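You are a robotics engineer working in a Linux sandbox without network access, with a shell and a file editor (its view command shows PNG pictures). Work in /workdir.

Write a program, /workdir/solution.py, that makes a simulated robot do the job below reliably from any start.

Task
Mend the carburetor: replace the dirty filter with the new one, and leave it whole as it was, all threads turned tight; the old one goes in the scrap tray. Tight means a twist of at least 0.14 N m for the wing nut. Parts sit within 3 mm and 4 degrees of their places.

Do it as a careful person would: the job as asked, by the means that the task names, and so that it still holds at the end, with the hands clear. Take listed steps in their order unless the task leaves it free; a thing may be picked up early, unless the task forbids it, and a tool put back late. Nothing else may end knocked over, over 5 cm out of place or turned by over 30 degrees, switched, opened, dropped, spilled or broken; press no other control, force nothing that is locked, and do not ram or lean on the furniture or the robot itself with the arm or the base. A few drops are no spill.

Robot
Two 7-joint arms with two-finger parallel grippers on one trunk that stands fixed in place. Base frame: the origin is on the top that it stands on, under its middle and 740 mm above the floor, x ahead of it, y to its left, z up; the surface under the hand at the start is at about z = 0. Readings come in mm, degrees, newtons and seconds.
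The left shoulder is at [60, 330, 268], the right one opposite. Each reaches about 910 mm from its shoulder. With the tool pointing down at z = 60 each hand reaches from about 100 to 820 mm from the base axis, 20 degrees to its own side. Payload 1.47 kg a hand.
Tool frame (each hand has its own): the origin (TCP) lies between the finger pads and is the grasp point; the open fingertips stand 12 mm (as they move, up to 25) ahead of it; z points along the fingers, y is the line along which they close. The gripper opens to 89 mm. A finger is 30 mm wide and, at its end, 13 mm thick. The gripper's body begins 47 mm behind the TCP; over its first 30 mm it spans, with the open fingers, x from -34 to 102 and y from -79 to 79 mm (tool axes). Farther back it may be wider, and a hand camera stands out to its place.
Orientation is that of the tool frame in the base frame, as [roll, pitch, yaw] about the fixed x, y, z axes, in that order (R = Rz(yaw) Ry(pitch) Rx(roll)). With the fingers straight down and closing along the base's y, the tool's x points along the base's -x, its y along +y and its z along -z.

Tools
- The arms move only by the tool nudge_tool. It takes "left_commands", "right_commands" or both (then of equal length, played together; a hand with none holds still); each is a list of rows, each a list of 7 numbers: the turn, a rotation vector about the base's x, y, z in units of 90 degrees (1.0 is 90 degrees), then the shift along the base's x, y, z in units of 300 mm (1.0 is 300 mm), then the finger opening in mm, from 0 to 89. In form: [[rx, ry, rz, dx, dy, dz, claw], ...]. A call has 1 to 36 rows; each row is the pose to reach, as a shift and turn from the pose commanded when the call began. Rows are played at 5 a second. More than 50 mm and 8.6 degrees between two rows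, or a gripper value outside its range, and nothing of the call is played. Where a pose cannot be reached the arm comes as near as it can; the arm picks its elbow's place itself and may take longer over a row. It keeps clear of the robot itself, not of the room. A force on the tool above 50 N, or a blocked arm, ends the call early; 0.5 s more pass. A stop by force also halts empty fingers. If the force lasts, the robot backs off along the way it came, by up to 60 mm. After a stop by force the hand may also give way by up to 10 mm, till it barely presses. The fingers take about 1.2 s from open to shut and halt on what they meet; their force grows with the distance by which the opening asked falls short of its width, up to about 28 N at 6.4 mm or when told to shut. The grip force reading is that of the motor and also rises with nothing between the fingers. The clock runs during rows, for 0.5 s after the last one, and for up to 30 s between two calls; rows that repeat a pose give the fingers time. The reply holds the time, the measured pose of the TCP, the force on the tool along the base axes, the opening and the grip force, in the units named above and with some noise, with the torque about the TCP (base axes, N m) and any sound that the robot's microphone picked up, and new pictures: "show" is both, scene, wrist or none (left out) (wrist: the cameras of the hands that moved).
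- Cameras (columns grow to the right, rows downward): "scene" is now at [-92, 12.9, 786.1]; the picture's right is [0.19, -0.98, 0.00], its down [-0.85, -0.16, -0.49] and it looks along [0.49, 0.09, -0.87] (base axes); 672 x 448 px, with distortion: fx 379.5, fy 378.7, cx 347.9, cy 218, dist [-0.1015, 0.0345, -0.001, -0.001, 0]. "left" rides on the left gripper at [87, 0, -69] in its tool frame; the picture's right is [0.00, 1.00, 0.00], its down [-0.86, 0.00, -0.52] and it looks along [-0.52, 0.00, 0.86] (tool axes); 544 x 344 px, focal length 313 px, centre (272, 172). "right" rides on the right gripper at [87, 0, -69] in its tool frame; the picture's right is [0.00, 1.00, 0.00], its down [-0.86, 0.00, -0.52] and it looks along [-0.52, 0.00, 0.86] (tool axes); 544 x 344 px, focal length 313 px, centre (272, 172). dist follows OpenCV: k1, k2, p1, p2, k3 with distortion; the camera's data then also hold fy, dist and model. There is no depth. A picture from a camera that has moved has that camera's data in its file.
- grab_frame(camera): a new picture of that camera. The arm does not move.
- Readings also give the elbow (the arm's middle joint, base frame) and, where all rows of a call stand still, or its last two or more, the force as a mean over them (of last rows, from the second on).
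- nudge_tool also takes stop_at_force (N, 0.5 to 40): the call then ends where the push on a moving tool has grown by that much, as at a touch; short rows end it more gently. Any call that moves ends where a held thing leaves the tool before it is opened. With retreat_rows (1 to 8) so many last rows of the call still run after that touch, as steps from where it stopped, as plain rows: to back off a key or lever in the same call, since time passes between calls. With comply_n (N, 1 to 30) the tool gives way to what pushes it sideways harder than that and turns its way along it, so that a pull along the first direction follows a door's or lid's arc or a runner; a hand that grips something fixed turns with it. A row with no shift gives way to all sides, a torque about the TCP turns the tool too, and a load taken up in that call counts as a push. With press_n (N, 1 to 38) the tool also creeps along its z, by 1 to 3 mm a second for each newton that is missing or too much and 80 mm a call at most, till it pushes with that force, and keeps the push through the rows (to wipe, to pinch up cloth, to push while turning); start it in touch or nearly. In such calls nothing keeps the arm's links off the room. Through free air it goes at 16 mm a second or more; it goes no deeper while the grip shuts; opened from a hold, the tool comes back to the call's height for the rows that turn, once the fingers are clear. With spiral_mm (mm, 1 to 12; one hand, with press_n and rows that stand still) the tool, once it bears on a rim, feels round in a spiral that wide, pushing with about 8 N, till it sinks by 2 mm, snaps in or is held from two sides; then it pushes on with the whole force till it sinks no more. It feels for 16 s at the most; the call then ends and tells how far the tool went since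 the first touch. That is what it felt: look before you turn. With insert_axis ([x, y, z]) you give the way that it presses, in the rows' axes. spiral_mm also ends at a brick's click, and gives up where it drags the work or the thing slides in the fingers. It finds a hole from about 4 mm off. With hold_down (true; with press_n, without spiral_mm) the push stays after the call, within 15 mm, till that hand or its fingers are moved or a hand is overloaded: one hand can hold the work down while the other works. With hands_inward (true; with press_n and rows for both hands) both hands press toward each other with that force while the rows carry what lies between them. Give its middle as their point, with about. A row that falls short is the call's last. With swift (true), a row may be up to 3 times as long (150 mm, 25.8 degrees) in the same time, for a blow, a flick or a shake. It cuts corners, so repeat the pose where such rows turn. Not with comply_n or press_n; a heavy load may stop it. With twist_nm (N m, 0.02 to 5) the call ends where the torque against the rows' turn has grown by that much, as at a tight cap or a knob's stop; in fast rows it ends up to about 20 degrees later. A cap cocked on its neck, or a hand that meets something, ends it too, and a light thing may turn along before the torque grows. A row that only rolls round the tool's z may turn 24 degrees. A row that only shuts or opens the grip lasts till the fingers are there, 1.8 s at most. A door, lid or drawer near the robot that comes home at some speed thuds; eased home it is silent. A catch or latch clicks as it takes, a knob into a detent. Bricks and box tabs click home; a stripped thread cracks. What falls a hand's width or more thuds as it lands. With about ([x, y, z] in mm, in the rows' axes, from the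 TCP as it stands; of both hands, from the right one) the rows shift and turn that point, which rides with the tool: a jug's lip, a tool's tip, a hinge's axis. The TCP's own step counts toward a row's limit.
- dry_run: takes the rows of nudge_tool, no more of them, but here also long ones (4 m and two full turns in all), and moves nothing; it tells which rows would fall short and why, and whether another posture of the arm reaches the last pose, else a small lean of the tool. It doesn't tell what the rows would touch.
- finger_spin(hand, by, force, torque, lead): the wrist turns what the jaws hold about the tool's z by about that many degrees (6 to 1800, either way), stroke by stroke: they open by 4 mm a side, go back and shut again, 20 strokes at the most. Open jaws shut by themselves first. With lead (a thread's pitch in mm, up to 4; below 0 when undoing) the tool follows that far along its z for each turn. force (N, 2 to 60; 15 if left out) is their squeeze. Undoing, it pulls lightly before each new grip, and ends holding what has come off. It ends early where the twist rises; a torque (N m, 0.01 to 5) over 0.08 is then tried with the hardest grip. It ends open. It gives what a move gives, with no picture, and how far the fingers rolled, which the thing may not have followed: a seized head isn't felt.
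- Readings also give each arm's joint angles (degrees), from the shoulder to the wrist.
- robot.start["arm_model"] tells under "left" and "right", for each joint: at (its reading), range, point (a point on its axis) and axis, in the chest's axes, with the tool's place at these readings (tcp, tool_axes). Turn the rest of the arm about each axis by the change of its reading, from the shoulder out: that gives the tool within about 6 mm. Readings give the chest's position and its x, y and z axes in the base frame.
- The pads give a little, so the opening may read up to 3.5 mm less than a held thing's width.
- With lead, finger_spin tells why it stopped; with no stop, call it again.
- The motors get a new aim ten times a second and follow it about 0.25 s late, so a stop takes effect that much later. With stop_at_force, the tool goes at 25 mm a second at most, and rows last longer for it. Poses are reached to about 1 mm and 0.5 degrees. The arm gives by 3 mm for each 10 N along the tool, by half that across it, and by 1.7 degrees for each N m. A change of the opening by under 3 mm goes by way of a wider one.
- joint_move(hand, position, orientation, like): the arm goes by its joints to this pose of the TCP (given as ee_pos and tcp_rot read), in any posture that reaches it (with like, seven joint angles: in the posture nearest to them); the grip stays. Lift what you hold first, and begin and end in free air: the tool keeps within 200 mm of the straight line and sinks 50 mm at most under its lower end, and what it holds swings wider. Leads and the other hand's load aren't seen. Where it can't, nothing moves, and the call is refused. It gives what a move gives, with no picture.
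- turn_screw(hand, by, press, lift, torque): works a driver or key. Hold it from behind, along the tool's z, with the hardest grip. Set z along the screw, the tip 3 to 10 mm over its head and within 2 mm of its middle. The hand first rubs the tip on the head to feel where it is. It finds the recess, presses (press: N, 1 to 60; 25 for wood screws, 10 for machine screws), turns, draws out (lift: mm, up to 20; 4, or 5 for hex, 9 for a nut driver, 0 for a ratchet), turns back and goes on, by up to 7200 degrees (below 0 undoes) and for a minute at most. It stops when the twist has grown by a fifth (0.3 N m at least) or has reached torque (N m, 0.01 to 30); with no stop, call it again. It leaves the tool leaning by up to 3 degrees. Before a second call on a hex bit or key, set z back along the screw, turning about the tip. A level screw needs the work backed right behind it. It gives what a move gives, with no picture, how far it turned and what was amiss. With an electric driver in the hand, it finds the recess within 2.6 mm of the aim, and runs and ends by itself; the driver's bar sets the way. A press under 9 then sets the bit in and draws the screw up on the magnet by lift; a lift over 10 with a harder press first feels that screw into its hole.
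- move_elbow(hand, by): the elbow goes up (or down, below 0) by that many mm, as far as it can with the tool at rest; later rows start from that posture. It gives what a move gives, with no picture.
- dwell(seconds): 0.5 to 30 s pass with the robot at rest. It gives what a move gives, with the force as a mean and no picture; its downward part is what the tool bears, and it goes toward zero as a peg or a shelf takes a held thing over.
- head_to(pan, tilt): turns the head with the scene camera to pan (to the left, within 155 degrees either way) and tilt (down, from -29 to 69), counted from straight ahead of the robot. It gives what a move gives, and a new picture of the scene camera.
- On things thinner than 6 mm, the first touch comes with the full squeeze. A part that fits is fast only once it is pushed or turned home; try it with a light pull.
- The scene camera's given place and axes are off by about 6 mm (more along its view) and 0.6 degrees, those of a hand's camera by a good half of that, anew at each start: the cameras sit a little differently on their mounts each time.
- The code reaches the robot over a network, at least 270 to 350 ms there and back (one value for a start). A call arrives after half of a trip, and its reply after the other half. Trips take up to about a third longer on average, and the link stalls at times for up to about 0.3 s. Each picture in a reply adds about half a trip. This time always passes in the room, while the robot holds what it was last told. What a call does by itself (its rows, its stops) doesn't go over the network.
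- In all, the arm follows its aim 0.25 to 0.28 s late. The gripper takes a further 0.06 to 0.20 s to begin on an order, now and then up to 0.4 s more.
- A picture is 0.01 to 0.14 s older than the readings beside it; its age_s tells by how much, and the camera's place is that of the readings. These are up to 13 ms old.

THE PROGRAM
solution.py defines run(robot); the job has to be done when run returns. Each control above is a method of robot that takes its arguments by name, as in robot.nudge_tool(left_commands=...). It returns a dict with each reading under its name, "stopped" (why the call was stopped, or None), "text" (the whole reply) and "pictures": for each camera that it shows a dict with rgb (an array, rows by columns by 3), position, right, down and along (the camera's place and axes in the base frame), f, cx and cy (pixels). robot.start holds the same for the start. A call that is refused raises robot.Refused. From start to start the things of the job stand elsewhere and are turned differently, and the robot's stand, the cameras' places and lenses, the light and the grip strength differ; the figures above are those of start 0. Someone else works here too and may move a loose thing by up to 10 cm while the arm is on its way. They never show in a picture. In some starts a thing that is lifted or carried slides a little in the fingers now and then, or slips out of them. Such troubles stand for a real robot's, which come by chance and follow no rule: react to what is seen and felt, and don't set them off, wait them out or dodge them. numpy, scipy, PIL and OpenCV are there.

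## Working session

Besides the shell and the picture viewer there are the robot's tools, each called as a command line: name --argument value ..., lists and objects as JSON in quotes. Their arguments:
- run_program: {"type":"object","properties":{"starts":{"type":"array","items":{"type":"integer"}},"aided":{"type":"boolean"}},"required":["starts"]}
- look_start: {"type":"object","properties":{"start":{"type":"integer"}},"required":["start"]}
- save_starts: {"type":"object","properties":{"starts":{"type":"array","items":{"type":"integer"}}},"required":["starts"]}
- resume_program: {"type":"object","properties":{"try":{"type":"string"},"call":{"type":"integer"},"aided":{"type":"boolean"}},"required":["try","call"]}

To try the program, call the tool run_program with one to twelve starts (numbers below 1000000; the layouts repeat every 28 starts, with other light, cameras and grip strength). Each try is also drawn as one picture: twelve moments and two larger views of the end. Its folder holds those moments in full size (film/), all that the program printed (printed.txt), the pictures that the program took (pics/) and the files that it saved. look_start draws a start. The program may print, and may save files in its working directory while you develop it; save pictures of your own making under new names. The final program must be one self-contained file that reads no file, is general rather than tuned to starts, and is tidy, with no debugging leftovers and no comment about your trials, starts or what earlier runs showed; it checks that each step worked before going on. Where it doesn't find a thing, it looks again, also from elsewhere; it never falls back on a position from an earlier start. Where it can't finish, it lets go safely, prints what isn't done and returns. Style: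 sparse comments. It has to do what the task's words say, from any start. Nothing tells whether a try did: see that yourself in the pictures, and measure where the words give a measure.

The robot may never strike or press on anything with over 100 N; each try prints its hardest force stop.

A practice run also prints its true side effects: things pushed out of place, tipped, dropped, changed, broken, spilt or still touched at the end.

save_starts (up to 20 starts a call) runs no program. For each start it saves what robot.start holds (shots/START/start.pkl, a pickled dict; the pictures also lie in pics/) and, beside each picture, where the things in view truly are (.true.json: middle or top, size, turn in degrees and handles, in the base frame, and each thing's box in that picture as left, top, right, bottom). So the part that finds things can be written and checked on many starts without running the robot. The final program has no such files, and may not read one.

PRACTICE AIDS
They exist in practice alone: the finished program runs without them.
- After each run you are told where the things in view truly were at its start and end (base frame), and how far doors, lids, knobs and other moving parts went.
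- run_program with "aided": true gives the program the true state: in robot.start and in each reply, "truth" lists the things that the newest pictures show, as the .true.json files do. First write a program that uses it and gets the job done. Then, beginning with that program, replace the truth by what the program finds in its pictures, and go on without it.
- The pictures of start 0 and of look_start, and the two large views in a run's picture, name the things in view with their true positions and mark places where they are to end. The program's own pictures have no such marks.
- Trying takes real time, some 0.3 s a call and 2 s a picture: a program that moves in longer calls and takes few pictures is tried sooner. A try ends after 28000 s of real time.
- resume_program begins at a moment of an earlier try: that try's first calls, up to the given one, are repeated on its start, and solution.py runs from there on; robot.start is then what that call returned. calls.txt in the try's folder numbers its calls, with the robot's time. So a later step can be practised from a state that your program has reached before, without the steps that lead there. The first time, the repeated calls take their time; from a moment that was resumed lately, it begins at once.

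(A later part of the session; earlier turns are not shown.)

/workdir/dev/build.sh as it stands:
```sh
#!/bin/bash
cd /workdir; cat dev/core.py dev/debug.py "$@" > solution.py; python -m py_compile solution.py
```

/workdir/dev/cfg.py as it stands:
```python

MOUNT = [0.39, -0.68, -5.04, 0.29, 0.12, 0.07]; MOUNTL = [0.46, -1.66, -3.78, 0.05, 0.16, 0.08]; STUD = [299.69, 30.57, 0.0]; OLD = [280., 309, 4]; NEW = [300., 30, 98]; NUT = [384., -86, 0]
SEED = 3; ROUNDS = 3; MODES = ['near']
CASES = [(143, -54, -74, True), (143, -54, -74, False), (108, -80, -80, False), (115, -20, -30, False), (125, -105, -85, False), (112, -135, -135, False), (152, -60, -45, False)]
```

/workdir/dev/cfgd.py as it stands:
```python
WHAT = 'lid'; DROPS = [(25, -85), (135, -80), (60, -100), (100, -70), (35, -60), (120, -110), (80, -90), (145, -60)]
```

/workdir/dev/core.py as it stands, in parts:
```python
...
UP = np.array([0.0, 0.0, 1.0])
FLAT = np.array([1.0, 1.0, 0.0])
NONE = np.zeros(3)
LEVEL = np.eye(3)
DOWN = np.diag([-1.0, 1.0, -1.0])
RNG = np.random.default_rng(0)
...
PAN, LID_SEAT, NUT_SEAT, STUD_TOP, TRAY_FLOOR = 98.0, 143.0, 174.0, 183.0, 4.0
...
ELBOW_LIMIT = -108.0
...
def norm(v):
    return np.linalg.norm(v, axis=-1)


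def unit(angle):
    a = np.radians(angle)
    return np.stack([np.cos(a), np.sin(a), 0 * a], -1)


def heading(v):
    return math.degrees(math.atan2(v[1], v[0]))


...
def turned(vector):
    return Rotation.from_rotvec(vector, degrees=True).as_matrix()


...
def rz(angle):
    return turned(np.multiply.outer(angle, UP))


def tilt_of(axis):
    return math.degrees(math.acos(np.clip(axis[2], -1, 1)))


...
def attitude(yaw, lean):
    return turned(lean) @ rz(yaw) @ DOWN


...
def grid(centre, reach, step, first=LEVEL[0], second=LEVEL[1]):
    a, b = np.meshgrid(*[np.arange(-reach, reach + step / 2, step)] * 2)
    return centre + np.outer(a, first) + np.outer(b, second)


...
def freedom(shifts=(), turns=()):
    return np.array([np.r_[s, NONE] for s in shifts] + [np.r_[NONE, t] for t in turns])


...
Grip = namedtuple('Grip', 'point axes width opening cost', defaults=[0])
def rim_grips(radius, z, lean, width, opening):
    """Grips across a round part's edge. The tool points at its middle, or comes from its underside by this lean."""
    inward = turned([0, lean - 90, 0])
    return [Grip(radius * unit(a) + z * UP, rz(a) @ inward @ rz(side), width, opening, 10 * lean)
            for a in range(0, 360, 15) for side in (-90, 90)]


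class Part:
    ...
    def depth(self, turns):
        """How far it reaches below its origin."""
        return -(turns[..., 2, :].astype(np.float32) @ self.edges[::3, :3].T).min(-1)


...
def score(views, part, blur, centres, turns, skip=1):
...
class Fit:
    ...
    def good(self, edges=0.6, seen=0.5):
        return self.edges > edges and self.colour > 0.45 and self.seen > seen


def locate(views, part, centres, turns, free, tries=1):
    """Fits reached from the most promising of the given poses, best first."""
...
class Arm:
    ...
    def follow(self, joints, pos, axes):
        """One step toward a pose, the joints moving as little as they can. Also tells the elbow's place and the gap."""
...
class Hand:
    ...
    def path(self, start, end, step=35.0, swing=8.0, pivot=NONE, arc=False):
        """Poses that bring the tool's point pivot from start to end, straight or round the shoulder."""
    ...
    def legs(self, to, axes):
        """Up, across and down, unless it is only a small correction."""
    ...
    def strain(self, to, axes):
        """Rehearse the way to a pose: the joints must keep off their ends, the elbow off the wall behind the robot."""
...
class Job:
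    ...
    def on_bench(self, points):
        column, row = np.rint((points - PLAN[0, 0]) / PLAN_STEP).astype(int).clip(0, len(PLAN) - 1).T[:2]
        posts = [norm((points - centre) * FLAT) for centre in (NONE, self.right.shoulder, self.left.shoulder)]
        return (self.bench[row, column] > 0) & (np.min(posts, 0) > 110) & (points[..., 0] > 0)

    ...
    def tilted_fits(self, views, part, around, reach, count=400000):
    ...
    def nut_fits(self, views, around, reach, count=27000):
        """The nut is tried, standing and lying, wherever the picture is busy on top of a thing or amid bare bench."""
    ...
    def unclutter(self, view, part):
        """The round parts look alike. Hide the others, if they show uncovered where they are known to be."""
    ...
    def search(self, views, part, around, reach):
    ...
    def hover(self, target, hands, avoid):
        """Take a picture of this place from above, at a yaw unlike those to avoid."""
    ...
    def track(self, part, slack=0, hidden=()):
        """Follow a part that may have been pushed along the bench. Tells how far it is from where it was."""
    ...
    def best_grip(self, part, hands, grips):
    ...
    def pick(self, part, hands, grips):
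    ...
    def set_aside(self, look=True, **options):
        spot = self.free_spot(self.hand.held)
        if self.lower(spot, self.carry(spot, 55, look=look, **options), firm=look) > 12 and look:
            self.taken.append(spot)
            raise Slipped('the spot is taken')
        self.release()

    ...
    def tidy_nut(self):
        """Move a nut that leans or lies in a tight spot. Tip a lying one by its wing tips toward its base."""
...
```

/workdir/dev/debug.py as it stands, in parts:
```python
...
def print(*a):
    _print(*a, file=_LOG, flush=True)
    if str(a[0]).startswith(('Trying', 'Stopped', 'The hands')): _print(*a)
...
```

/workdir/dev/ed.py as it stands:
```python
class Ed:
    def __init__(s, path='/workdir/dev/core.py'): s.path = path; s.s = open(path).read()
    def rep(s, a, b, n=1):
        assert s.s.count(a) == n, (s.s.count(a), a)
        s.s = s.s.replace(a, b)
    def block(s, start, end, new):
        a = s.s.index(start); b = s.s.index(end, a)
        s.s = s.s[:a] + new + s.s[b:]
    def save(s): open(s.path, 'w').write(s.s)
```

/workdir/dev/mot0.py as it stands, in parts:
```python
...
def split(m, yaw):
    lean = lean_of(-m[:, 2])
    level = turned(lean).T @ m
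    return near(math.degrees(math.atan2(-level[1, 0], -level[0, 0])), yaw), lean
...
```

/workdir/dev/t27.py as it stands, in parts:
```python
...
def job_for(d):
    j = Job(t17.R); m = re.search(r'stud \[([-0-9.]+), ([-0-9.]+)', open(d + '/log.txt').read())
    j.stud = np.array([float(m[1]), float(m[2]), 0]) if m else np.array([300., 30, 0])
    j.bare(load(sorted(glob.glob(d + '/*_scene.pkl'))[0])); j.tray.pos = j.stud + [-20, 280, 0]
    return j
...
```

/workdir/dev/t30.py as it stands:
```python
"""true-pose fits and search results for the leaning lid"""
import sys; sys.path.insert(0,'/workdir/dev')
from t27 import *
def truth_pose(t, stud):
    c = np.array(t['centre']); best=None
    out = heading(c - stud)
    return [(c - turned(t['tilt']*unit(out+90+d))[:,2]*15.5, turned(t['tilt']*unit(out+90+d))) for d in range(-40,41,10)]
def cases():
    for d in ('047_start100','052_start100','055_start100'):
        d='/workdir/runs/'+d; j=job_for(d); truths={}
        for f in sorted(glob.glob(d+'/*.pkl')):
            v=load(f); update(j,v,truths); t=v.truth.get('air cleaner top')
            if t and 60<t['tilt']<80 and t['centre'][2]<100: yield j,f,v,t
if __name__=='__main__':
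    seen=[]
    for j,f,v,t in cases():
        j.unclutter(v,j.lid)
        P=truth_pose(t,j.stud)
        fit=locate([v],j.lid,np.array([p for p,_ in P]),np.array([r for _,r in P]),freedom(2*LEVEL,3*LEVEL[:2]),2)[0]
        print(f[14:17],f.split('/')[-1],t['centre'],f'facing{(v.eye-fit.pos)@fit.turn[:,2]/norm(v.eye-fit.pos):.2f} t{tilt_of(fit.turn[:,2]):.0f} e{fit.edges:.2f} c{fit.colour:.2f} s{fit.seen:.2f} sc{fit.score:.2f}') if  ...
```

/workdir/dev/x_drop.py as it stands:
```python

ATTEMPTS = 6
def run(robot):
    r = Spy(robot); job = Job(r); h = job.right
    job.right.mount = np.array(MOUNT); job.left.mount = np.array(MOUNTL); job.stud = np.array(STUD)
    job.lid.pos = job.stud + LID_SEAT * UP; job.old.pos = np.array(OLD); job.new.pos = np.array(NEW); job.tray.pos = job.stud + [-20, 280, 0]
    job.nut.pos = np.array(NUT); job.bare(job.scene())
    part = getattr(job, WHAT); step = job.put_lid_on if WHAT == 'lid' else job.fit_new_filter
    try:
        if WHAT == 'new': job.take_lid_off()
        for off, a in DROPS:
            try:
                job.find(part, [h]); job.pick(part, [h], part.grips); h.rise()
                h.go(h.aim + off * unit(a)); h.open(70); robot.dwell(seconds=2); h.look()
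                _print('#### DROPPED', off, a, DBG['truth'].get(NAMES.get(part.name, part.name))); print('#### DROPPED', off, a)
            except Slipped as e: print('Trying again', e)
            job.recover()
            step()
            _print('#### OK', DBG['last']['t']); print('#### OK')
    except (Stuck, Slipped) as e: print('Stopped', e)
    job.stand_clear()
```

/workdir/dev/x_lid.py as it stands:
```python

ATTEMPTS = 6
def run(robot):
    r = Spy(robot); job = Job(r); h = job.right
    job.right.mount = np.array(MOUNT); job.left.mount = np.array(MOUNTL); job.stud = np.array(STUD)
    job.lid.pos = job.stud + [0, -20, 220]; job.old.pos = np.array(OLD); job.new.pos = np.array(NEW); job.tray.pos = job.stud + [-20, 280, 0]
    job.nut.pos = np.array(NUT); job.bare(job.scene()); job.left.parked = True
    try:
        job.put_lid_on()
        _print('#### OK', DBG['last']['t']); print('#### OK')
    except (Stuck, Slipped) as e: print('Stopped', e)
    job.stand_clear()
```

```bash
cd /workdir; cat > /tmp/e.py <<'E'
import sys; sys.path.insert(0,'/workdir/dev')
from ed import Ed
e = Ed()
e.block("    def tilted_fits(", "    def nut_fits(", '''    def tilted_fits(self, views, part, around, reach, count=200000):
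        """The part is tried at any tilt anywhere, and again leaning against the carburetor."""
        way, flip = RNG.uniform(0, 360, count), 180 * (RNG.uniform(0, 1, count) < 0.4 * (part is self.lid))
        anywhere = around * FLAT + RNG.uniform(-reach, reach, (count, 3)) * FLAT
        beside = self.stud + RNG.uniform(80, 140, (count, 1)) * unit(way + RNG.normal(0, 12, count))
        on_top = norm(anywhere - self.stud) < RNG.uniform(40, 130, count)
        fits = []
        for centres, tilt, floor in (
                (anywhere, 90 * RNG.uniform(0, 1, count) ** 1.5, on_top * RNG.uniform(PAN - 30, STUD_TOP, count)),
                (beside, RNG.uniform(40, 88, count), 0)):
            turns = turned((tilt + flip)[:, None] * unit(way + 90)) @ rz(heading(part.turn[:, 0]))
            centres[:, 2] = floor + part.depth(turns)
            best = np.flatnonzero(self.on_bench(centres))
            best = best[np.argsort(-score(views, part, 8, centres[best], turns[best], 13))[:count // 10]]
            fits += locate(views, part, centres[best], turns[best], freedom(8 * LEVEL, 8 * LEVEL[:2]), 8)
        return [fit for fit in fits if fit.good(0.4, 0.25) and fit.pos[2] > part.depth(fit.turn) - 15]

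''')
e.rep("""                yield from (fit.pos for fit in fits[:2] if fit.good(0.45))""",
      """                yield from [fit.pos for fit in fits if fit.good(0.45) and self.on_bench(fit.pos)][:2]""")
e.rep("    def pick(self, part, hands, grips):", "    def pick(self, part, hands, grips, look=True):")
e.rep("            if self.track(part) < 4:", "            if not look or self.track(part) < 4:")
e.rep("        self.pick(part, [self.right], part.edge_grips)\n", "        self.pick(part, [self.right], part.edge_grips, look=part.tilt > 135)\n")
e.rep("hand.pos + part.radius * z, up, NONE)", "hand.pos + part.radius * z, up, NONE, force=10)")
e.rep("""    def set_aside(self, look=True, **options):""", """    def set_aside(self, look=True, force=4, **options):""")
e.rep("""look=look, **options), firm=look) > 12""", """look=look, **options), force, firm=look) > 12""")
e.save()
E
python /tmp/e.py; cat > dev/t31.py <<'E'
import sys; sys.path.insert(0,'/workdir/dev')
from t30 import *
k,n=int(sys.argv[1]),int(sys.argv[2])
for i,(j,f,v,t) in enumerate(cases()):
    if i%n!=k: continue
    scene = v.d['cam']=='scene'; ax = v.axes[2] * 0.86 + v.axes[1] * 0.08
    around = j.stud if scene else (v.eye - ax * v.eye[2] / ax[2]) * FLAT
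    t0=time.time(); fits=j.search([j.unclutter(v,j.lid)], j.lid, around, 450 if scene else 150)
    print(f[14:17],f.split('/')[-1][:7], f'{time.time()-t0:.0f}s', ' | '.join(f'err{norm(x.pos + x.turn[:, 2] * 15.5 - t["centre"]):.0f} t{tilt_of(x.turn[:, 2]):.0f} e{x.edges:.2f} c{x.colour:.2f} s{x.seen:.2f} sc{x.score:.2f}' for x in fits[:2]), flush=True)
E
nproc; for k in 0 3; do OMP_NUM_THREADS=1 OPENBLAS_NUM_THREADS=1 timeout 540 python dev/t31.py $k 7 > /tmp/t31_$k.txt & done; wait; cat /tmp/t31_*.txt | sort
```

```text
2
047 008_rig 8s err13 t69 e0.69 c0.75 s0.75 sc0.09 | err125 t0 e0.47 c0.85 s0.39 sc0.05
047 011_rig 8s err249 t0 e0.71 c0.00 s0.22 sc0.02 | err262 t0 e0.18 c0.70 s0.61 sc0.03
047 015_rig 9s err369 t0 e0.57 c0.09 s0.31 sc0.05 | err379 t0 e0.61 c0.00 s0.36 sc0.05
052 000_sce 7s err379 t152 e0.56 c0.93 s1.00 sc0.18 | err9 t77 e0.79 c0.90 s0.67 sc0.12
052 004_sce 7s err520 t0 e0.44 c0.94 s0.94 sc0.17 | err492 t0 e0.43 c0.85 s0.83 sc0.14
052 007_rig 7s err94 t0 e0.77 c0.69 s0.22 sc0.05 | err300 t0 e0.49 c1.00 s0.31 sc0.04
052 011_rig 8s err349 t0 e0.68 c0.54 s0.22 sc0.06 | err360 t0 e0.62 c0.05 s0.25 sc0.06
052 014_rig 8s err4 t75 e0.87 c0.80 s1.00 sc0.17 | err365 t0 e0.25 c1.00 s1.00 sc0.10
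052 018_rig 7s err437 t0 e0.34 c0.78 s0.89 sc0.10 | err433 t0 e0.29 c0.80 s0.92 sc0.10
052 021_rig 8s err241 t0 e0.57 c0.87 s0.22 sc0.04 | err241 t0 e0.57 c0.87 s0.22 sc0.04
052 025_rig 8s err1 t76 e0.95 c0.62 s0.81 sc0.16 | err1 t76 e0.92 c0.64 s0.86 sc0.15
052 028_rig 8s err1 t76 e0.93 c0.69 s0.78 sc0.17 | err1 t76 e0.93 c0.68 s0.75 sc0.17
055 003_rig 9s err322 t0 e0.79 c0.60 s0.14 sc0.03 | err37 t113 e0.45 c0.88 s0.53 sc0.06
055 006_sce 7s err34 t112 e0.78 c0.80 s0.81 sc0.14 | err10 t69 e0.76 c0.66 s0.94 sc0.12
055 010_rig 8s err226 t0 e0.47 c1.00 s0.31 sc0.05 | err79 t0 e0.42 c0.71 s0.25 sc0.04
055 013_rig 9s err135 t0 e0.48 c0.78 s0.25 sc0.05 | err135 t0 e0.48 c0.78 s0.25 sc0.05
055 017_rig 9s err1 t68 e0.83 c0.80 s0.92 sc0.14 | err1 t68 e0.81 c0.79 s0.92 sc0.13
055 020_rig 10s err3 t70 e0.80 c0.91 s0.67 sc0.10 | err3 t70 e0.79 c0.90 s0.67 sc0.10
055 071_rig 9s err273 t0 e0.14 c1.00 s1.00 sc0.08 | err273 t0 e0.14 c1.00 s1.00 sc0.08
055 074_sce 9s err527 t0 e0.45 c0.99 s0.92 sc0.17 | err403 t0 e0.40 c0.92 s1.00 sc0.15
055 078_rig 10s err91 t0 e0.70 c1.00 s0.08 sc0.03 | err75 t0 e0.56 c0.70 s0.19 sc0.03
055 081_rig 10s err1 t68 e0.85 c0.74 s0.89 sc0.14 | err1 t68 e0.85 c0.72 s0.89 sc0.14
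055 085_rig 11s err2 t68 e0.87 c0.75 s1.00 sc0.17 | err2 t68 e0.86 c0.74 s1.00 sc0.17
055 088_rig 9s err521 t0 e0.37 c0.89 s0.78 sc0.12 | err523 t0 e0.35 c0.89 s0.83 sc0.11
055 092_rig 9s err456 t0 e0.27 c1.00 s0.36 sc0.04 | err456 t0 e0.27 c1.00 s0.36 sc0.04
055 095_rig 10s err405 t0 e0.55 c0.99 s0.56 sc0.10 | err405 t0 e0.55 c0.99 s0.56 sc0.10
055 099_sce 10s err528 t0 e0.40 c0.91 s1.00 sc0.16 | err401 t0 e0.31 c0.94 s1.00 sc0.13
055 102_sce 9s err527 t0 e0.39 c0.93 s1.00 sc0.16 | err409 t0 e0.32 c0.86 s1.00 sc0.14
055 106_rig 11s err131 t0 e0.64 c1.00 s0.19 sc0.06 | err131 t0 e0.64 c1.00 s0.19 sc0.06
055 109_rig 11s err2 t67 e0.92 c0.75 s0.83 sc0.16 | err3 t67 e0.87 c0.75 s0.86 sc0.15
055 113_rig 10s err2 t68 e0.92 c0.78 s0.83 sc0.18 | err23 t113 e0.68 c0.80 s0.75 sc0.13
055 116_rig 10s err2 t67 e0.92 c0.77 s0.81 sc0.18 | err21 t112 e0.76 c0.79 s0.78 sc0.13
055 125_rig 11s err1 t72 e0.87 c0.64 s0.83 sc0.13 | err23 t109 e0.69 c0.74 s0.72 sc0.10
055 128_rig 11s err231 t38 e0.73 c1.00 s1.00 sc0.17 | err229 t38 e0.74 c1.00 s1.00 sc0.17
055 132_sce 9s err30 t108 e0.73 c0.77 s0.81 sc0.12 | err359 t0 e0.41 c0.96 s0.94 sc0.16
055 135_rig 11s err91 t0 e0.60 c0.67 s0.17 sc0.04 | err209 t0 e0.49 c1.00 s0.28 sc0.04
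055 139_rig 11s err360 t0 e0.33 c1.00 s0.11 sc0.02 | err105 t0 e0.10 c0.21 s1.00 sc0.02
055 142_rig 9s err360 t0 e0.30 c0.86 s1.00 sc0.11 | err360 t0 e0.30 c0.86 s1.00 sc0.11
055 146_rig 11s err364 t0 e0.65 c0.01 s0.31 sc0.06 | err445 t0 e0.75 c0.00 s0.25 sc0.04
055 149_lef 10s err441 t0 e0.69 c0.00 s0.28 sc0.06 | err440 t0 e0.64 c0.00 s0.36 sc0.06
055 153_sce 8s err33 t108 e0.84 c0.81 s0.78 sc0.13 | err32 t107 e0.83 c0.81 s0.78 sc0.13
055 156_rig 10s err10 t72 e0.87 c0.87 s0.75 sc0.10 | err91 t0 e0.62 c0.66 s0.17 sc0.04
055 160_rig 11s err4 t73 e0.93 c0.94 s0.75 sc0.14 | err82 t0 e0.54 c0.48 s0.33 sc0.05
055 163_rig 10s err352 t0 e0.33 c0.80 s1.00 sc0.11 | err352 t0 e0.33 c0.80 s1.00 sc0.11
055 167_rig 10s err323 t0 e0.36 c0.68 s0.92 sc0.08 | err296 t0 e0.26 c0.68 s0.89 sc0.08
055 170_rig 10s err360 t0 e0.30 c0.84 s1.00 sc0.11 | err362 t0 e0.27 c0.86 s1.00 sc0.11
055 174_lef 10s err440 t0 e0.69 c0.00 s0.28 sc0.06 | err440 t0 e0.65 c0.00 s0.36 sc0.06
055 177_lef 9s err430 t0 e0.66 c0.00 s0.28 sc0.07 | err439 t0 e0.41 c0.72 s1.00 sc0.11
055 181_sce 9s err27 t108 e0.67 c0.76 s0.81 sc0.11 | err359 t0 e0.41 c0.87 s1.00 sc0.16
055 184_rig 10s err3 t72 e0.90 c0.84 s0.72 sc0.18 | err10 t71 e0.88 c0.85 s0.78 sc0.17
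055 188_rig 10s err342 t0 e0.26 c1.00 s1.00 sc0.09 | err341 t0 e0.17 c0.99 s1.00 sc0.09
055 191_rig 11s err75 t0 e0.43 c0.92 s0.17 sc0.04 | err116 t0 e0.38 c0.50 s0.22 sc0.03
055 195_rig 12s err175 t40 e0.45 c0.55 s1.00 sc0.10 | err186 t39 e0.44 c0.58 s1.00 sc0.10
055 198_sce 9s err34 t108 e0.82 c0.72 s0.78 sc0.12 | err7 t73 e0.71 c0.62 s0.89 sc0.11
055 202_rig 9s err6 t71 e0.85 c0.85 s0.75 sc0.17 | err10 t71 e0.83 c0.85 s0.75 sc0.17
055 205_rig 9s err1 t72 e0.92 c0.79 s0.81 sc0.21 | err20 t109 e0.66 c0.86 s0.86 sc0.17
055 209_sce 9s err378 t0 e0.39 c1.00 s1.00 sc0.15 | err500 t0 e0.36 c0.94 s1.00 sc0.15
```

```bash
cd /workdir; cat > dev/t32.py <<'E'
import sys; sys.path.insert(0,'/workdir/dev')
from t27 import *
j = job_for('/workdir/runs/055_start100')
j.new.pos = np.array([300.,30,98]); j.old.pos = np.array([280.,309,4]); j.nut.pos = np.array([384.,-86,0])
class Stop(Exception): pass
def fake(self,to,axes):
    joints,start=self.joints,(self.aim,self.yaw,self.lean); lo=999
    for end,arc in self.legs(to,axes):
        for pos,yaw,lean in self.path(start,end,arc=arc)+[end]*2:
            joints,elbow,gap=self.arm.follow(joints,pos,attitude(yaw,lean)); lo=min(lo,elbow[0])
        start=end
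    raise Stop(f'{self.side} to {to} yaw {start[1]:.0f} strain {self.strain(to,axes):.0f} elbow {lo:.0f}')
Hand.travel=fake; Hand.park=lambda s:None
places = grid(j.stud, 525, 150); places=places[j.on_bench(places)]
for p in [np.array([50.,-348,0]), np.array([50.,355,0])]+list(places[places[:,0]<230]):
    for h in j.hands:
        h.joints = np.array([25, -20, -48, 105, -15, 90, -96.]); h.aim = h.shoulder*FLAT + 410*unit(-35*h.sign) + 380*UP; h.yaw=-105.*h.sign; h.lean=NONE
    j.hand=j.right
    try: print(p, j.hover(p,[j.right],[]))
    except Stop as s: print(p, s)
E
python dev/t32.py
```

```text
[  50. -348.    0.] None
[ 50. 355.   0.] None
[  75. -495.    0.] None
[ 225. -495.    0.] right to [ 240.8 -554.   260. ] yaw -255 strain 182 elbow -91
[ 225. -345.    0.] None
[  75. -195.    0.] right to [  22.1 -164.5  260. ] yaw -30 strain 3 elbow -50
[ 225. -195.    0.] right to [ 240.8 -136.   260. ] yaw -105 strain 28 elbow -65
[225. -45.   0.] right to [194.5   7.9 260. ] yaw -60 strain 0 elbow 15
[ 75. 105.   0.] right to [136.1 105.  260. ] yaw -180 strain 0 elbow 16
[225. 105.   0.] right to [240.8 164.  260. ] yaw -105 strain 0 elbow 16
[225. 255.   0.] right to [286.1 255.  260. ] yaw -180 strain 0 elbow 16
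[225. 405.   0.] None
[ 75. 555.   0.] left to [ 22.1 585.5 260. ] yaw 330 strain 198 elbow -92
[225. 555.   0.] left to [255.5 607.9 260. ] yaw 240 strain 15 elbow -60
```

```bash
cd /workdir; grep -B2 -A2 'pred \(2[0-9][0-9]\|3[0-9][0-9]\|[4-9][0-9][0-9]\|inf\)' runs/04[015]_*/log.txt runs/039_*/log.txt runs/055*/log.txt | cut -c6-190 | head -60
```

```text
040_start126/log.txt-  . r nudge 16  [250.5, -184.0, 259.2] a-105 l0 w 80.0 F [-0.1  0.6 -0.3] Mz 0.0 j3 2 j7 -39 el -93 t 300.8
040_start126/log.txt-  !! ELBOW [-93.3, -434.9, 499.9]
040_start126/log.txt:   pred 201 el -92 vs -93 dq [0 0 0 0 0 0 0]
040_start126/log.txt-  pic 23 right
040_start126/log.txt-  search new filter [ 238.6 -243.1    0. ] t0 e1.00 c1.00 s1.00 sc0.40 | [ 238.6 -243.1    0. ] t0 e1.00 c1.00 s1.00 sc0.40 | [ 238.  -217.7    0. ] t0 e0.48 c0.33 

040_start126/log.txt-  . r nudge 7  [299.2, -209.1, 260.5] a-60 l0 w 52.0 F [ 0.9 -1.2 -0.1] Mz -0.01 j3 -14 j7 -83 el -50 t 307.5
040_start126/log.txt-  . r nudge 6  [298.7, -208.4, 101.5] a-60 l0 w 52.0 F [ 0.3 -0.3 -0.1] Mz -0.01 j3 -18 j7 -83 el -5 t 309.6
040_start126/log.txt:   pred 346 el -3 vs -5 dq [ 1  0 -1  0 -1  0  0]
040_start126/log.txt-  pic 24 right
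040_start126/log.txt-track 0.4 new filter [ 238.5 -242.7    0. ] yaw 0 tilt 0.0 e0.99 c1.00 s0.62 TRUE [238.0, -242.0, 25.0] yaw 151.0 tilt 0 err [ 0.5 -0.7  0. ]

045_start154/log.txt-  . r nudge 9  [298.6, -206.7, 260.5] a-60 l0 w 44.1 F [0.  0.4 1.3] Mz -0.02 j3 -14 j7 -83 el -46 t 317.5
045_start154/log.txt-  . r nudge 6  [299.8, -207.0, 102.9] a-60 l0 w 44.1 F [-0.8 -0.4 -0.5] Mz 0.0 j3 -19 j7 -83 el -4 t 319.6
045_start154/log.txt:   pred 318 el -2 vs -4 dq [ 1  0 -1  0 -1  0  1]
045_start154/log.txt-  pic 24 right
045_start154/log.txt-track 1.1 new filter [ 238.1 -240.6    0. ] yaw 0 tilt 0.0 e1.00 c1.00 s0.60 TRUE [238.0, -242.0, 25.0] yaw 151.0 tilt 0 err [0.1 1.4 0. ]

055_start100/log.txt-  . r nudge 34  [277.4, -524.1, 259.5] a-210 l0 w 80.4 F [ 0.2  0.6 -0.6] Mz 0.01 j3 -26 j7 6 el -99 t 1875.1
055_start100/log.txt-  !! ELBOW [-98.6, -323.5, 519.7]
055_start100/log.txt:   pred 263 el -99 vs -99 dq [-1  0  1  0  1  0 -1]
055_start100/log.txt-  pic 147 right
055_start100/log.txt-  search lid [ 103.1 -651.1    0. ] t0 e0.23 c1.00 s1.00 sc0.10 | [ 103.1 -651.1    0. ] t0 e0.23 c1.00 s1.00 sc0.10 | [ 265.2 -652.6    0. ] t0 e0.28 c1.00 s0.64 s
```

```bash
cd /workdir; cat > /tmp/e.py <<'E'
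import sys; sys.path.insert(0,'/workdir/dev')
from ed import Ed
e = Ed()
e.rep("ELBOW_LIMIT = -108.0", "ELBOW_LIMIT = -98.0")
e.rep("0.1 * max(0, 60 - back) ** 2", "0.1 * max(0, 50 - back) ** 2")
e.rep("""            if gap > 1 or back < 0 or room < 3:""", """            if gap > 1 or back < min(0, self.elbow[0] - ELBOW_LIMIT - 4) or room < 3:""")
e.rep("""        self.force, self.torque = norm""", """        self.elbow = reply[self.side + '_elbow']
        self.force, self.torque = norm""")
e.save()
E
grep -c 'ELBOW_LIMIT = -108' dev/core.py && python /tmp/e.py; grep -n 'ELBOW_LIMIT' dev/core.py; sed -i 's/^ATTEMPTS = 6/ATTEMPTS = 10/' dev/x_drop.py; echo "WHAT = 'lid'; DROPS = [(25, -85), (120, -110), (35, -60), (80, -90), (145, -60), (30, -120), (50, 100)]" > dev/cfgd.py; bash dev/build.sh dev/cfg.py dev/cfgd.py dev/x_drop.py; cp dev/core.py dev/core_v8.py
```

```text
1
28:ELBOW_LIMIT = -98.0
463:                    back = min(back, elbow[0] - ELBOW_LIMIT)
465:            if gap > 1 or back < min(0, self.elbow[0] - ELBOW_LIMIT - 4) or room < 3:
```

resume_program --try "033_start100" --call 199 --aided true

```text
start 100: the program ran to its end; ended at 1356 s after 288 calls; force stops 0; side effects: air lid was dropped, not set down; picture: runs/056_start100/film.png
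truly, at the start (base frame, mm): new filter middle [368.0, -196.0, 25.0], turned -109.0 degrees; air cleaner top middle [300.0, 30.0, 159.0], turned 90.0 degrees; wing nut middle [300.0, 30.0, 184.0], turned 90.0 degrees; dirty filter middle [300.0, 30.0, 123.0], turned 90.0 degrees; air scrap top [280.0, 310.0, 4.0], turned 90.0 degrees
truly, at the end (base frame, mm): new filter middle [300.0, 32.0, 123.0], turned -112.0 degrees; air cleaner top middle [202.0, -98.0, 65.0], turned -128.0 degrees; wing nut middle [488.0, -118.0, 10.0], turned 95.0 degrees; dirty filter middle [280.0, 310.0, 29.0], turned -2.0 degrees; air scrap top [280.0, 310.0, 4.0], turned 90.0 degrees
#### DROPPED 25 -85 {'name': 'air cleaner top', 'centre': [323.0, -231.0, 16.0], 'size': [172.0, 172.0, 31.0], 'yaw': -74.0, 'tilt': 180, 'foot_top_z': [0.0, 31.0]}
#### OK 576.2
#### DROPPED 120 -110 {'name': 'air cleaner top', 'centre': [322.0, -80.0, 86.0], 'size': [172.0, 172.0, 31.0], 'yaw': -7.0, 'tilt': 70, 'foot_top_z': [-33.0, 206.0]}
#### OK 677.8
#### DROPPED 35 -60 {'name': 'air cleaner top', 'centre': [384.0, -114.0, 22.0], 'size': [172.0, 172.0, 31.0], 'yaw': -7.0, 'tilt': 5, 'foot_top_z': [-2.0, 47.0]}
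#### OK 753.3
#### DROPPED 80 -90 {'name': 'air cleaner top', 'centre': [329.0, -269.0, 16.0], 'size': [172.0, 172.0, 31.0], 'yaw': 94.0, 'tilt': 180, 'foot_top_z': [0.0, 31.0]}
#### OK 901.0
#### DROPPED 145 -60 {'name': 'air cleaner top', 'centre': [349.0, -86.0, 84.0], 'size': [172.0, 172.0, 31.0], 'yaw': -166.0, 'tilt': 61, 'foot_top_z': [-15.0, 184.0]}
#### OK 990.7
#### DROPPED 30 -120 {'name': 'air cleaner top', 'centre': [202.0, -98.0, 65.0], 'size': [172.0, 172.0, 31.0], 'yaw': -128.0, 'tilt': 38, 'foot_top_z': [0.0, 130.0]}
Trying again: the lid is out of reach.
Trying again: the lid is out of reach.
Trying again: the lid is out of reach.
Trying again: the lid is out of reach.
Trying again: the lid is out of reach.
Trying again: the lid is out of reach.
Trying again: the lid is out of reach.
Trying again: the lid is out of reach.
Trying again: the lid is out of reach.
Trying again: the lid is out of reach.
Stopped the lid will not go to its place
```

```bash
cd /workdir; grep '^find' runs/056_start100/log.txt | tail -2 | cut -c1-170; cat > dev/t29.py <<'E'
import sys; sys.path.insert(0,'/workdir/dev')
from t27 import *
j = job_for('/workdir/runs/052_start100')
j.new.pos = np.array([300.,30,98]); j.old.pos = np.array([280.,309,4]); j.nut.pos = np.array([484.,-86,0])
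for h in j.hands:
    h.joints = np.array([25, -20, -48, 105, -15, 90, -96.]); h.aim = h.shoulder*FLAT + 410*unit(-35*h.sign) + 380*UP; h.yaw=-105.*h.sign; h.lean=NONE
lid=j.lid
sets = (('knob', lid.grips), ('knob20', [Grip(24*UP + turned(l*unit(a+90)) @ (16*UP), turned(l*unit(a+90)) @ rz(a) @ DOWN, 44.5, 75, 300) for a in range(0,360,15) for l in (-25,25)]), ('rim', lid.edge_grips[:48]), ('under', lid.edge_grips[48:]), ('over', rim_grips(74, 26, -40, 7, 60)))
for ang in (-90, -127, -160, 180, 140, 0):
  for tilt, out in ((72, 96), (55, 125), (38, 153), (110, 100), (140, 150)):
    lid.turn = turned(tilt*unit(ang+90)) if tilt < 90 else turned(-tilt*unit(ang+90))
    lid.pos = j.stud + out*unit(ang) + lid.depth(lid.turn)*UP
    print(ang, tilt, [name for name, grips in sets if j.best_grip(lid, [j.right], grips)], flush=True)
E
python dev/t29.py
```

```text
find  lid [207.6 -90.3  52.4] yaw 111 tilt 37.6 e0.94 c1.00 s1.00 TRUE [202.0, -98.0, 65.0] yaw -128.0 tilt 38 err [-0.3  0.3 -0.3]
find  lid [207.4 -90.4  52.2] yaw 126 tilt 37.5 e0.93 c1.00 s1.00 TRUE [202.0, -98.0, 65.0] yaw -128.0 tilt 38 err [-0.5  0.2 -0.5]
-90 72 ['knob', 'knob20', 'rim', 'over']
-90 55 ['knob', 'knob20', 'rim', 'over']
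-90 38 ['knob20', 'rim', 'over']
-90 110 ['under']
-90 140 ['rim', 'under']
-127 72 ['knob20', 'over']
-127 55 ['knob20', 'rim', 'over']
-127 38 ['knob20', 'rim', 'over']
-127 110 ['under']
-127 140 ['rim', 'under']
-160 72 ['knob20', 'rim', 'over']
-160 55 ['knob20', 'rim', 'over']
-160 38 ['knob20', 'rim', 'over']
-160 110 ['under']
-160 140 ['rim', 'under']
180 72 ['rim']
180 55 ['rim', 'over']
180 38 ['rim', 'over']
180 110 []
180 140 ['rim', 'under']
140 72 ['knob20', 'rim', 'over']
140 55 ['knob20', 'rim']
140 38 ['over']
140 110 ['under']
140 140 ['under']
0 72 ['knob20', 'rim', 'over']
0 55 ['knob', 'knob20', 'rim', 'over']
0 38 ['knob', 'knob20', 'rim', 'over']
0 110 ['under']
0 140 ['rim', 'under']
```

```bash
cd /workdir; cat > /tmp/e.py <<'E'
import sys; sys.path.insert(0,'/workdir/dev')
from ed import Ed
e = Ed()
e.rep("""The tool points at its middle, or comes from its underside by this lean.""", """The tool points at its middle, leaning out of its plane by this much.""")
e.rep("width, opening, 10 * lean)", "width, opening, 10 * abs(lean))")
e.rep("rim_grips(92, 4, 0, 7, 32) + rim_grips(74, -18, 40, 7, 60))", "rim_grips(92, 4, 0, 7, 32) + rim_grips(74, -18, 40, 7, 60) + rim_grips(74, 26, -40, 7, 60))")
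e.rep("""        if part is self.nut and (part.tilt > 20 or not self.best_grip(part, hands, part.grips)):
            self.tidy_nut()
            return False
        if part.tilt > 45 and not self.best_grip(part, hands, part.grips):
""", """        tilted, in_reach = part.tilt > 20, self.best_grip(part, hands, part.grips)
        if part is self.nut and (tilted or not in_reach):
            self.tidy_nut()
            return False
        if tilted and not in_reach:
""")
e.rep("A round part on edge or upside down is taken", "A round part that leans or lies upside down is taken")
e.rep("is taken by its rim and leant so far over that it settles flat.", "is taken by its rim and tipped till it settles flat.")
e.save()
E
python /tmp/e.py; grep -n dwell runs/056_start100/calls.txt | tail -1;  bash dev/build.sh dev/cfg.py dev/x_lid.py
```

```text
439:439 1009.9 s dwell
```

resume_program --try "056_start100" --call 440 --aided true

```text
start 100: the program ran to its end; ended at 1459 s after 85 calls; force stops 1, the hardest at 68 N; side effects: none; picture: runs/057_start100/film.png
truly, at the start (base frame, mm): new filter middle [368.0, -196.0, 25.0], turned -109.0 degrees; air cleaner top middle [300.0, 30.0, 159.0], turned 90.0 degrees; wing nut middle [300.0, 30.0, 184.0], turned 90.0 degrees; dirty filter middle [300.0, 30.0, 123.0], turned 90.0 degrees; air scrap top [280.0, 310.0, 4.0], turned 90.0 degrees
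truly, at the end (base frame, mm): new filter middle [299.0, 31.0, 123.0], turned -111.0 degrees; air cleaner top middle [301.0, 31.0, 159.0], turned -65.0 degrees; dirty filter middle [280.0, 310.0, 29.0], turned -2.0 degrees; air scrap top [280.0, 310.0, 4.0], turned 90.0 degrees
Trying again: stopped in row 11 (left hand): the force on the tool passed its limit at 68 N (the readings are from after the stop); the commanded pose is now the measured one.
#### OK 1453.2
```

```bash
cd /workdir; grep -v 'pred\|  pic' runs/057_start100/log.txt | cut -c1-190 | grep -v '^  search' | head -90
```

```text
  . r nudge 2  [284.2, 6.7, 259.3] a-112 l0 w 79.6 F [-0.4  1.   0. ] Mz 0.02 j3 -116 j7 -43 el -84 t 1013.5
  . r nudge 10  [314.0, 9.4, 259.0] a-180 l0 w 79.6 F [-0.3 -0.9  1.2] Mz 0.01 j3 -112 j7 14 el -77 t 1016.3
  . r nudge 6  [240.7, 160.7, 258.9] a-180 l0 w 79.6 F [ 0.4 -0.6 -0.2] Mz 0.0 j3 -97 j7 35 el -63 t 1029.3
  . r nudge 3  [241.4, 160.1, 320.1] a-180 l0 w 79.6 F [-0.9  0.3  0.2] Mz 0.02 j3 -99 j7 38 el -47 t 1040.7
  . r joint 0  [395.8, -565.1, 380.4] a-105 l0 w 79.6 F [-0.7 -0.1  0.1] Mz 0.04 j3 -48 j7 -96 el 10 t 1044.3
  . r nudge 20  [387.7, -1.9, 259.2] a-105 l0 w 79.6 F [ 0.3 -0.7  0.2] Mz -0.01 j3 -5 j7 -30 el 92 t 1077.2
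  . r nudge 3  [415.0, 58.7, 259.5] a-105 l0 w 79.6 F [ 0.2  0.  -0.2] Mz 0.01 j3 -4 j7 -28 el 127 t 1098.3
  . r nudge 8  [195.1, 8.2, 260.2] a-60 l0 w 79.6 F [-0.1 -0.3 -0.1] Mz -0.01 j3 2 j7 -53 el 34 t 1110.5
  . r nudge 8  [105.0, -204.0, 260.0] a-75 l0 w 79.6 F [ 0.1  0.7 -0.6] Mz 0.03 j3 3 j7 -40 el -65 t 1122.4
  . r nudge 12  [403.5, 9.0, 259.7] a-120 l0 w 79.6 F [ 0.2 -0.4  0.6] Mz 0.01 j3 2 j7 -15 el 102 t 1135.8
  . r nudge 8  [256.4, 158.0, 260.5] a-120 l0 w 79.6 F [ 0.1  0.  -0.4] Mz 0.01 j3 14 j7 10 el 109 t 1149.2
  . r nudge 6  [404.0, 158.3, 260.6] a-120 l0 w 79.6 F [-0.6  0.7  0.3] Mz -0.01 j3 6 j7 -4 el 165 t 1161.8
  . r nudge 11  [256.0, -141.6, 259.8] a-120 l0 w 79.6 F [ 0.3 -0.1 -0.4] Mz 0.0 j3 0 j7 -16 el -51 t 1175.0
  . r nudge 6  [405.7, -142.4, 259.8] a-120 l0 w 79.6 F [ 0.1 -0.3  0. ] Mz 0.03 j3 -9 j7 -29 el 41 t 1186.5
  . r nudge 5  [386.6, -14.9, 260.7] a-120 l0 w 79.6 F [0.  0.2 0.6] Mz 0.0 j3 0 j7 -16 el 83 t 1198.3
  . r nudge 10  [135.7, 105.5, 259.9] a-180 l0 w 79.6 F [0.  0.4 0.7] Mz -0.02 j3 23 j7 78 el 50 t 1210.3
  . r nudge 8  [285.3, 256.3, 260.2] a-180 l0 w 79.6 F [-0.5 -0.5 -0.6] Mz -0.03 j3 15 j7 73 el 155 t 1221.5
  . r nudge 6  [428.3, 224.7, 260.9] a-210 l0 w 79.6 F [ 0.8 -0.1 -0.6] Mz -0.04 j3 7 j7 88 el 206 t 1233.8
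  . r nudge 15  [105.3, -141.5, 259.7] a-120 l0 w 79.6 F [-0.4  0.1  0.6] Mz -0.02 j3 7 j7 9 el -39 t 1246.6
  . r nudge 3  [105.8, -141.7, 319.5] a-120 l0 w 79.6 F [-0.2  1.1  0.3] Mz -0.01 j3 6 j7 8 el -42 t 1258.3
  . r joint 0  [396.3, -564.6, 380.6] a-105 l0 w 79.6 F [-0.4 -0.9  0.2] Mz 0.01 j3 -48 j7 -96 el 12 t 1262.1
  . l nudge 9  [390.0, 347.2, 260.6] a105 l0 w 79.6 F [ 0.8  0.4 -1.5] Mz 0.0 j3 -24 j7 -66 el -33 t 1264.8
  . l nudge 18  [255.0, 609.0, 260.8] a240 l0 w 79.6 F [0.3 0.3 0.8] Mz -0.01 j3 -30 j7 20 el -56 t 1279.1
  . l nudge 6  [405.8, 607.7, 259.5] a240 l0 w 79.6 F [-0.1 -0.8  0. ] Mz -0.01 j3 -27 j7 24 el 67 t 1291.0
  . l nudge 22  [217.6, 628.9, 259.0] a303 l6 w 79.6 F [ 2.5  0.8 -0.5] Mz -0.03 j3 -26 j7 74 el -28 t 1303.8
     >> stopped in row 11 (left hand): the force on the tool passed its limit at 68 N (the readings are from after the stop); the commanded pose is now the measured one
find RAISED Slipped('stopped in row 11 (left hand): the force on the tool passed its limit at 68 N (the readings are from after the stop); the commanded pose is now the measured one')
Trying again: stopped in row 11 (left hand): the force on the tool passed its limit at 68 N (the readings are from after the stop); the commanded pose is now the measured one.
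recover  
  . l nudge 3  [219.1, 629.1, 320.6] a306 l2 w 79.6 F [-0.4  0.2 -0.5] Mz -0.03 j3 -24 j7 76 el -34 t 1305.2
  . l joint 0  [395.9, 565.6, 380.4] a105 l0 w 79.6 F [ 0.1 -0.6  0.2] Mz 0.0 j3 -47 j7 -97 el 13 t 1309.6
  . r nudge 23  [193.2, 7.9, 260.6] a-60 l0 w 79.6 F [0.5 0.4 0.1] Mz -0.02 j3 8 j7 -54 el 23 t 1351.5
  . r nudge 11  [108.8, -197.9, 259.9] a15 l0 w 79.6 F [-0.8 -0.3 -1.3] Mz -0.01 j3 -6 j7 -116 el 24 t 1364.2
  . r nudge 8  [257.5, -6.4, 260.9] a15 l0 w 79.6 F [0.3 0.5 0. ] Mz -0.02 j3 -22 j7 -130 el 75 t 1376.8
  . r nudge 4  [321.1, -76.0, 260.8] a30 l0 w 79.6 F [-0.3 -0.1  0.9] Mz 0.01 j3 -32 j7 -153 el 75 t 1389.1
settle False lid None yaw 0 tilt 0.0 e0.70 c0.81 s1.00 TRUE [384.0, -49.0, 86.0] yaw -53.0 tilt 69 err [-384.   49.  -86.]
  . r nudge 15  [375.7, -3.6, 259.9] a-75 l0 w 79.6 F [-0.5 -0.1 -0.5] Mz 0.0 j3 -22 j7 -58 el 88 t 1402.7
settle True lid [374.9 -37.2  80.1] yaw 27 tilt 68.9 e0.88 c0.88 s0.81 TRUE [384.0, -49.0, 86.0] yaw -53.0 tilt 69 err [-0.4  0.3 -0.3]
find  lid [374.9 -37.2  80.1] yaw 27 tilt 68.9 e0.88 c0.88 s0.81 TRUE [384.0, -49.0, 86.0] yaw -53.0 tilt 69 err [-0.4  0.3 -0.3]
  . r nudge 11  [428.7, -109.1, 260.1] a-78 l69 w 74.9 F [ 0.3  1.  -0.4] Mz -0.02 j3 -47 j7 -118 el 190 t 1424.7
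  . r nudge 6  [428.0, -107.4, 115.2] a-78 l69 w 74.9 F [-0.5  0.   0.6] Mz -0.04 j3 -41 j7 -133 el 248 t 1426.8
track 0.5 lid [374.5 -36.8  80.1] yaw 27 tilt 68.9 e0.94 c0.86 s1.00 TRUE [384.0, -49.0, 86.0] yaw -53.0 tilt 69 err [-0.8  0.6 -0.3]
  . r nudge 2  [418.9, -95.7, 109.2] a-78 l69 w 74.9 F [-0.3 -0.4  0.2] Mz -0.02 j3 -40 j7 -133 el 244 t 1428.7
  . r nudge 9 {'stop_at_force': 6} [396.8, -66.1, 94.9] a-78 l69 w 74.9 F [ 0.2  0.  -0.4] Mz 0.02 j3 -38 j7 -134 el 234 t 1431.3
  . r nudge 2  [397.0, -66.2, 94.9] a-78 l69 w 46.6 F [0.1 0.1 0.2] Mz 0.03 j3 -38 j7 -134 el 234 t 1433.1
  . r nudge 4  [405.3, -77.9, 99.6] a-78 l69 w 46.6 F [ 0.8 -1.2 -2.1] Mz 0.02 j3 -39 j7 -134 el 236 t 1434.7
  . r nudge 6  [405.5, -78.5, 260.1] a-78 l69 w 46.6 F [-0.9  0.4 -2.1] Mz 0.02 j3 -46 j7 -115 el 172 t 1437.0
  . r nudge 12  [300.3, 31.2, 260.7] a-91 l0 w 46.6 F [ 0.4  0.6 -2.1] Mz -0.02 j3 -12 j7 -32 el 72 t 1440.2
check_hold  lid [299.2  31.3 220.8] yaw -1 tilt 0.2 e0.82 c1.00 s0.72 TRUE [300.0, 31.0, 237.0] yaw -65.0 tilt 1 err [-0.8  0.3 -0.7] off [-0.1 -1.2 39.9]
  . r nudge 2  [301.2, 30.0, 227.6] a-91 l0 w 46.6 F [ 0.5  0.2 -1.8] Mz 0.0 j3 -12 j7 -32 el 79 t 1442.3
check_hold  lid [300.6  30.4 187.8] yaw -1 tilt 0.2 e0.82 c1.00 s0.72 TRUE [301.0, 30.0, 204.0] yaw -65.0 tilt 0 err [-0.5  0.5 -0.7] off [ 0.4 -0.8 39.8]
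  . r nudge 9 {'stop_at_force': 6} [300.4, 29.9, 189.6] a-91 l0 w 46.6 F [-0.3  0.3 -1.7] Mz 0.0 j3 -11 j7 -32 el 81 t 1445.8
  . r nudge 13 {'stop_at_force': 5} [300.5, 30.4, 182.6] a-91 l0 w 46.6 F [-0.8 -0.9 -1.8] Mz 0.02 j3 -11 j7 -32 el 80 t 1448.4
     >> stopped in row 9 (right hand): the force on the tool changed by as much as was asked; the commanded pose now lies on the row's line, as far along as the tool got
lower -0.2 lid [300.   30.8 142.8] yaw -1 tilt 0.3 e0.82 c1.00 s0.72 TRUE [301.0, 30.0, 159.0] yaw -65.0 tilt 0 err [-1.1  0.9 -0.7]
  . r nudge 2  [300.5, 30.6, 182.6] a-91 l0 w 68.5 F [-0.2  0.  -0.3] Mz 0.0 j3 -11 j7 -32 el 80 t 1450.0
  . r nudge 4  [300.3, 29.8, 227.6] a-91 l0 w 68.5 F [ 1.2 -0.1  0.5] Mz 0.01 j3 -10 j7 -32 el 74 t 1451.7
  . r nudge 3  [300.2, 9.3, 260.2] a-90 l0 w 80.5 F [-0.4  0.8  0. ] Mz 0.02 j3 -10 j7 -33 el 65 t 1453.2
settle True lid [300.4  31.3 142.6] yaw -1 tilt 0.2 e0.95 c1.00 s0.86 TRUE [301.0, 31.0, 159.0] yaw -65.0 tilt 0 err [-0.6  0.4 -0.9]
find  lid [300.4  31.3 142.6] yaw -1 tilt 0.2 e0.95 c1.00 s0.86 TRUE [301.0, 31.0, 159.0] yaw -65.0 tilt 0 err [-0.6  0.4 -0.9]
#### OK
  . r nudge 3  [299.7, 9.7, 320.0] a-90 l0 w 80.5 F [ 0.  -0.3 -0.3] Mz 0.0 j3 -10 j7 -33 el 62 t 1455.6
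  . r joint 0  [396.8, -563.4, 379.9] a-105 l0 w 80.5 F [1.1 0.1 0.4] Mz 0.02 j3 -47 j7 -96 el 11 t 1458.6
```

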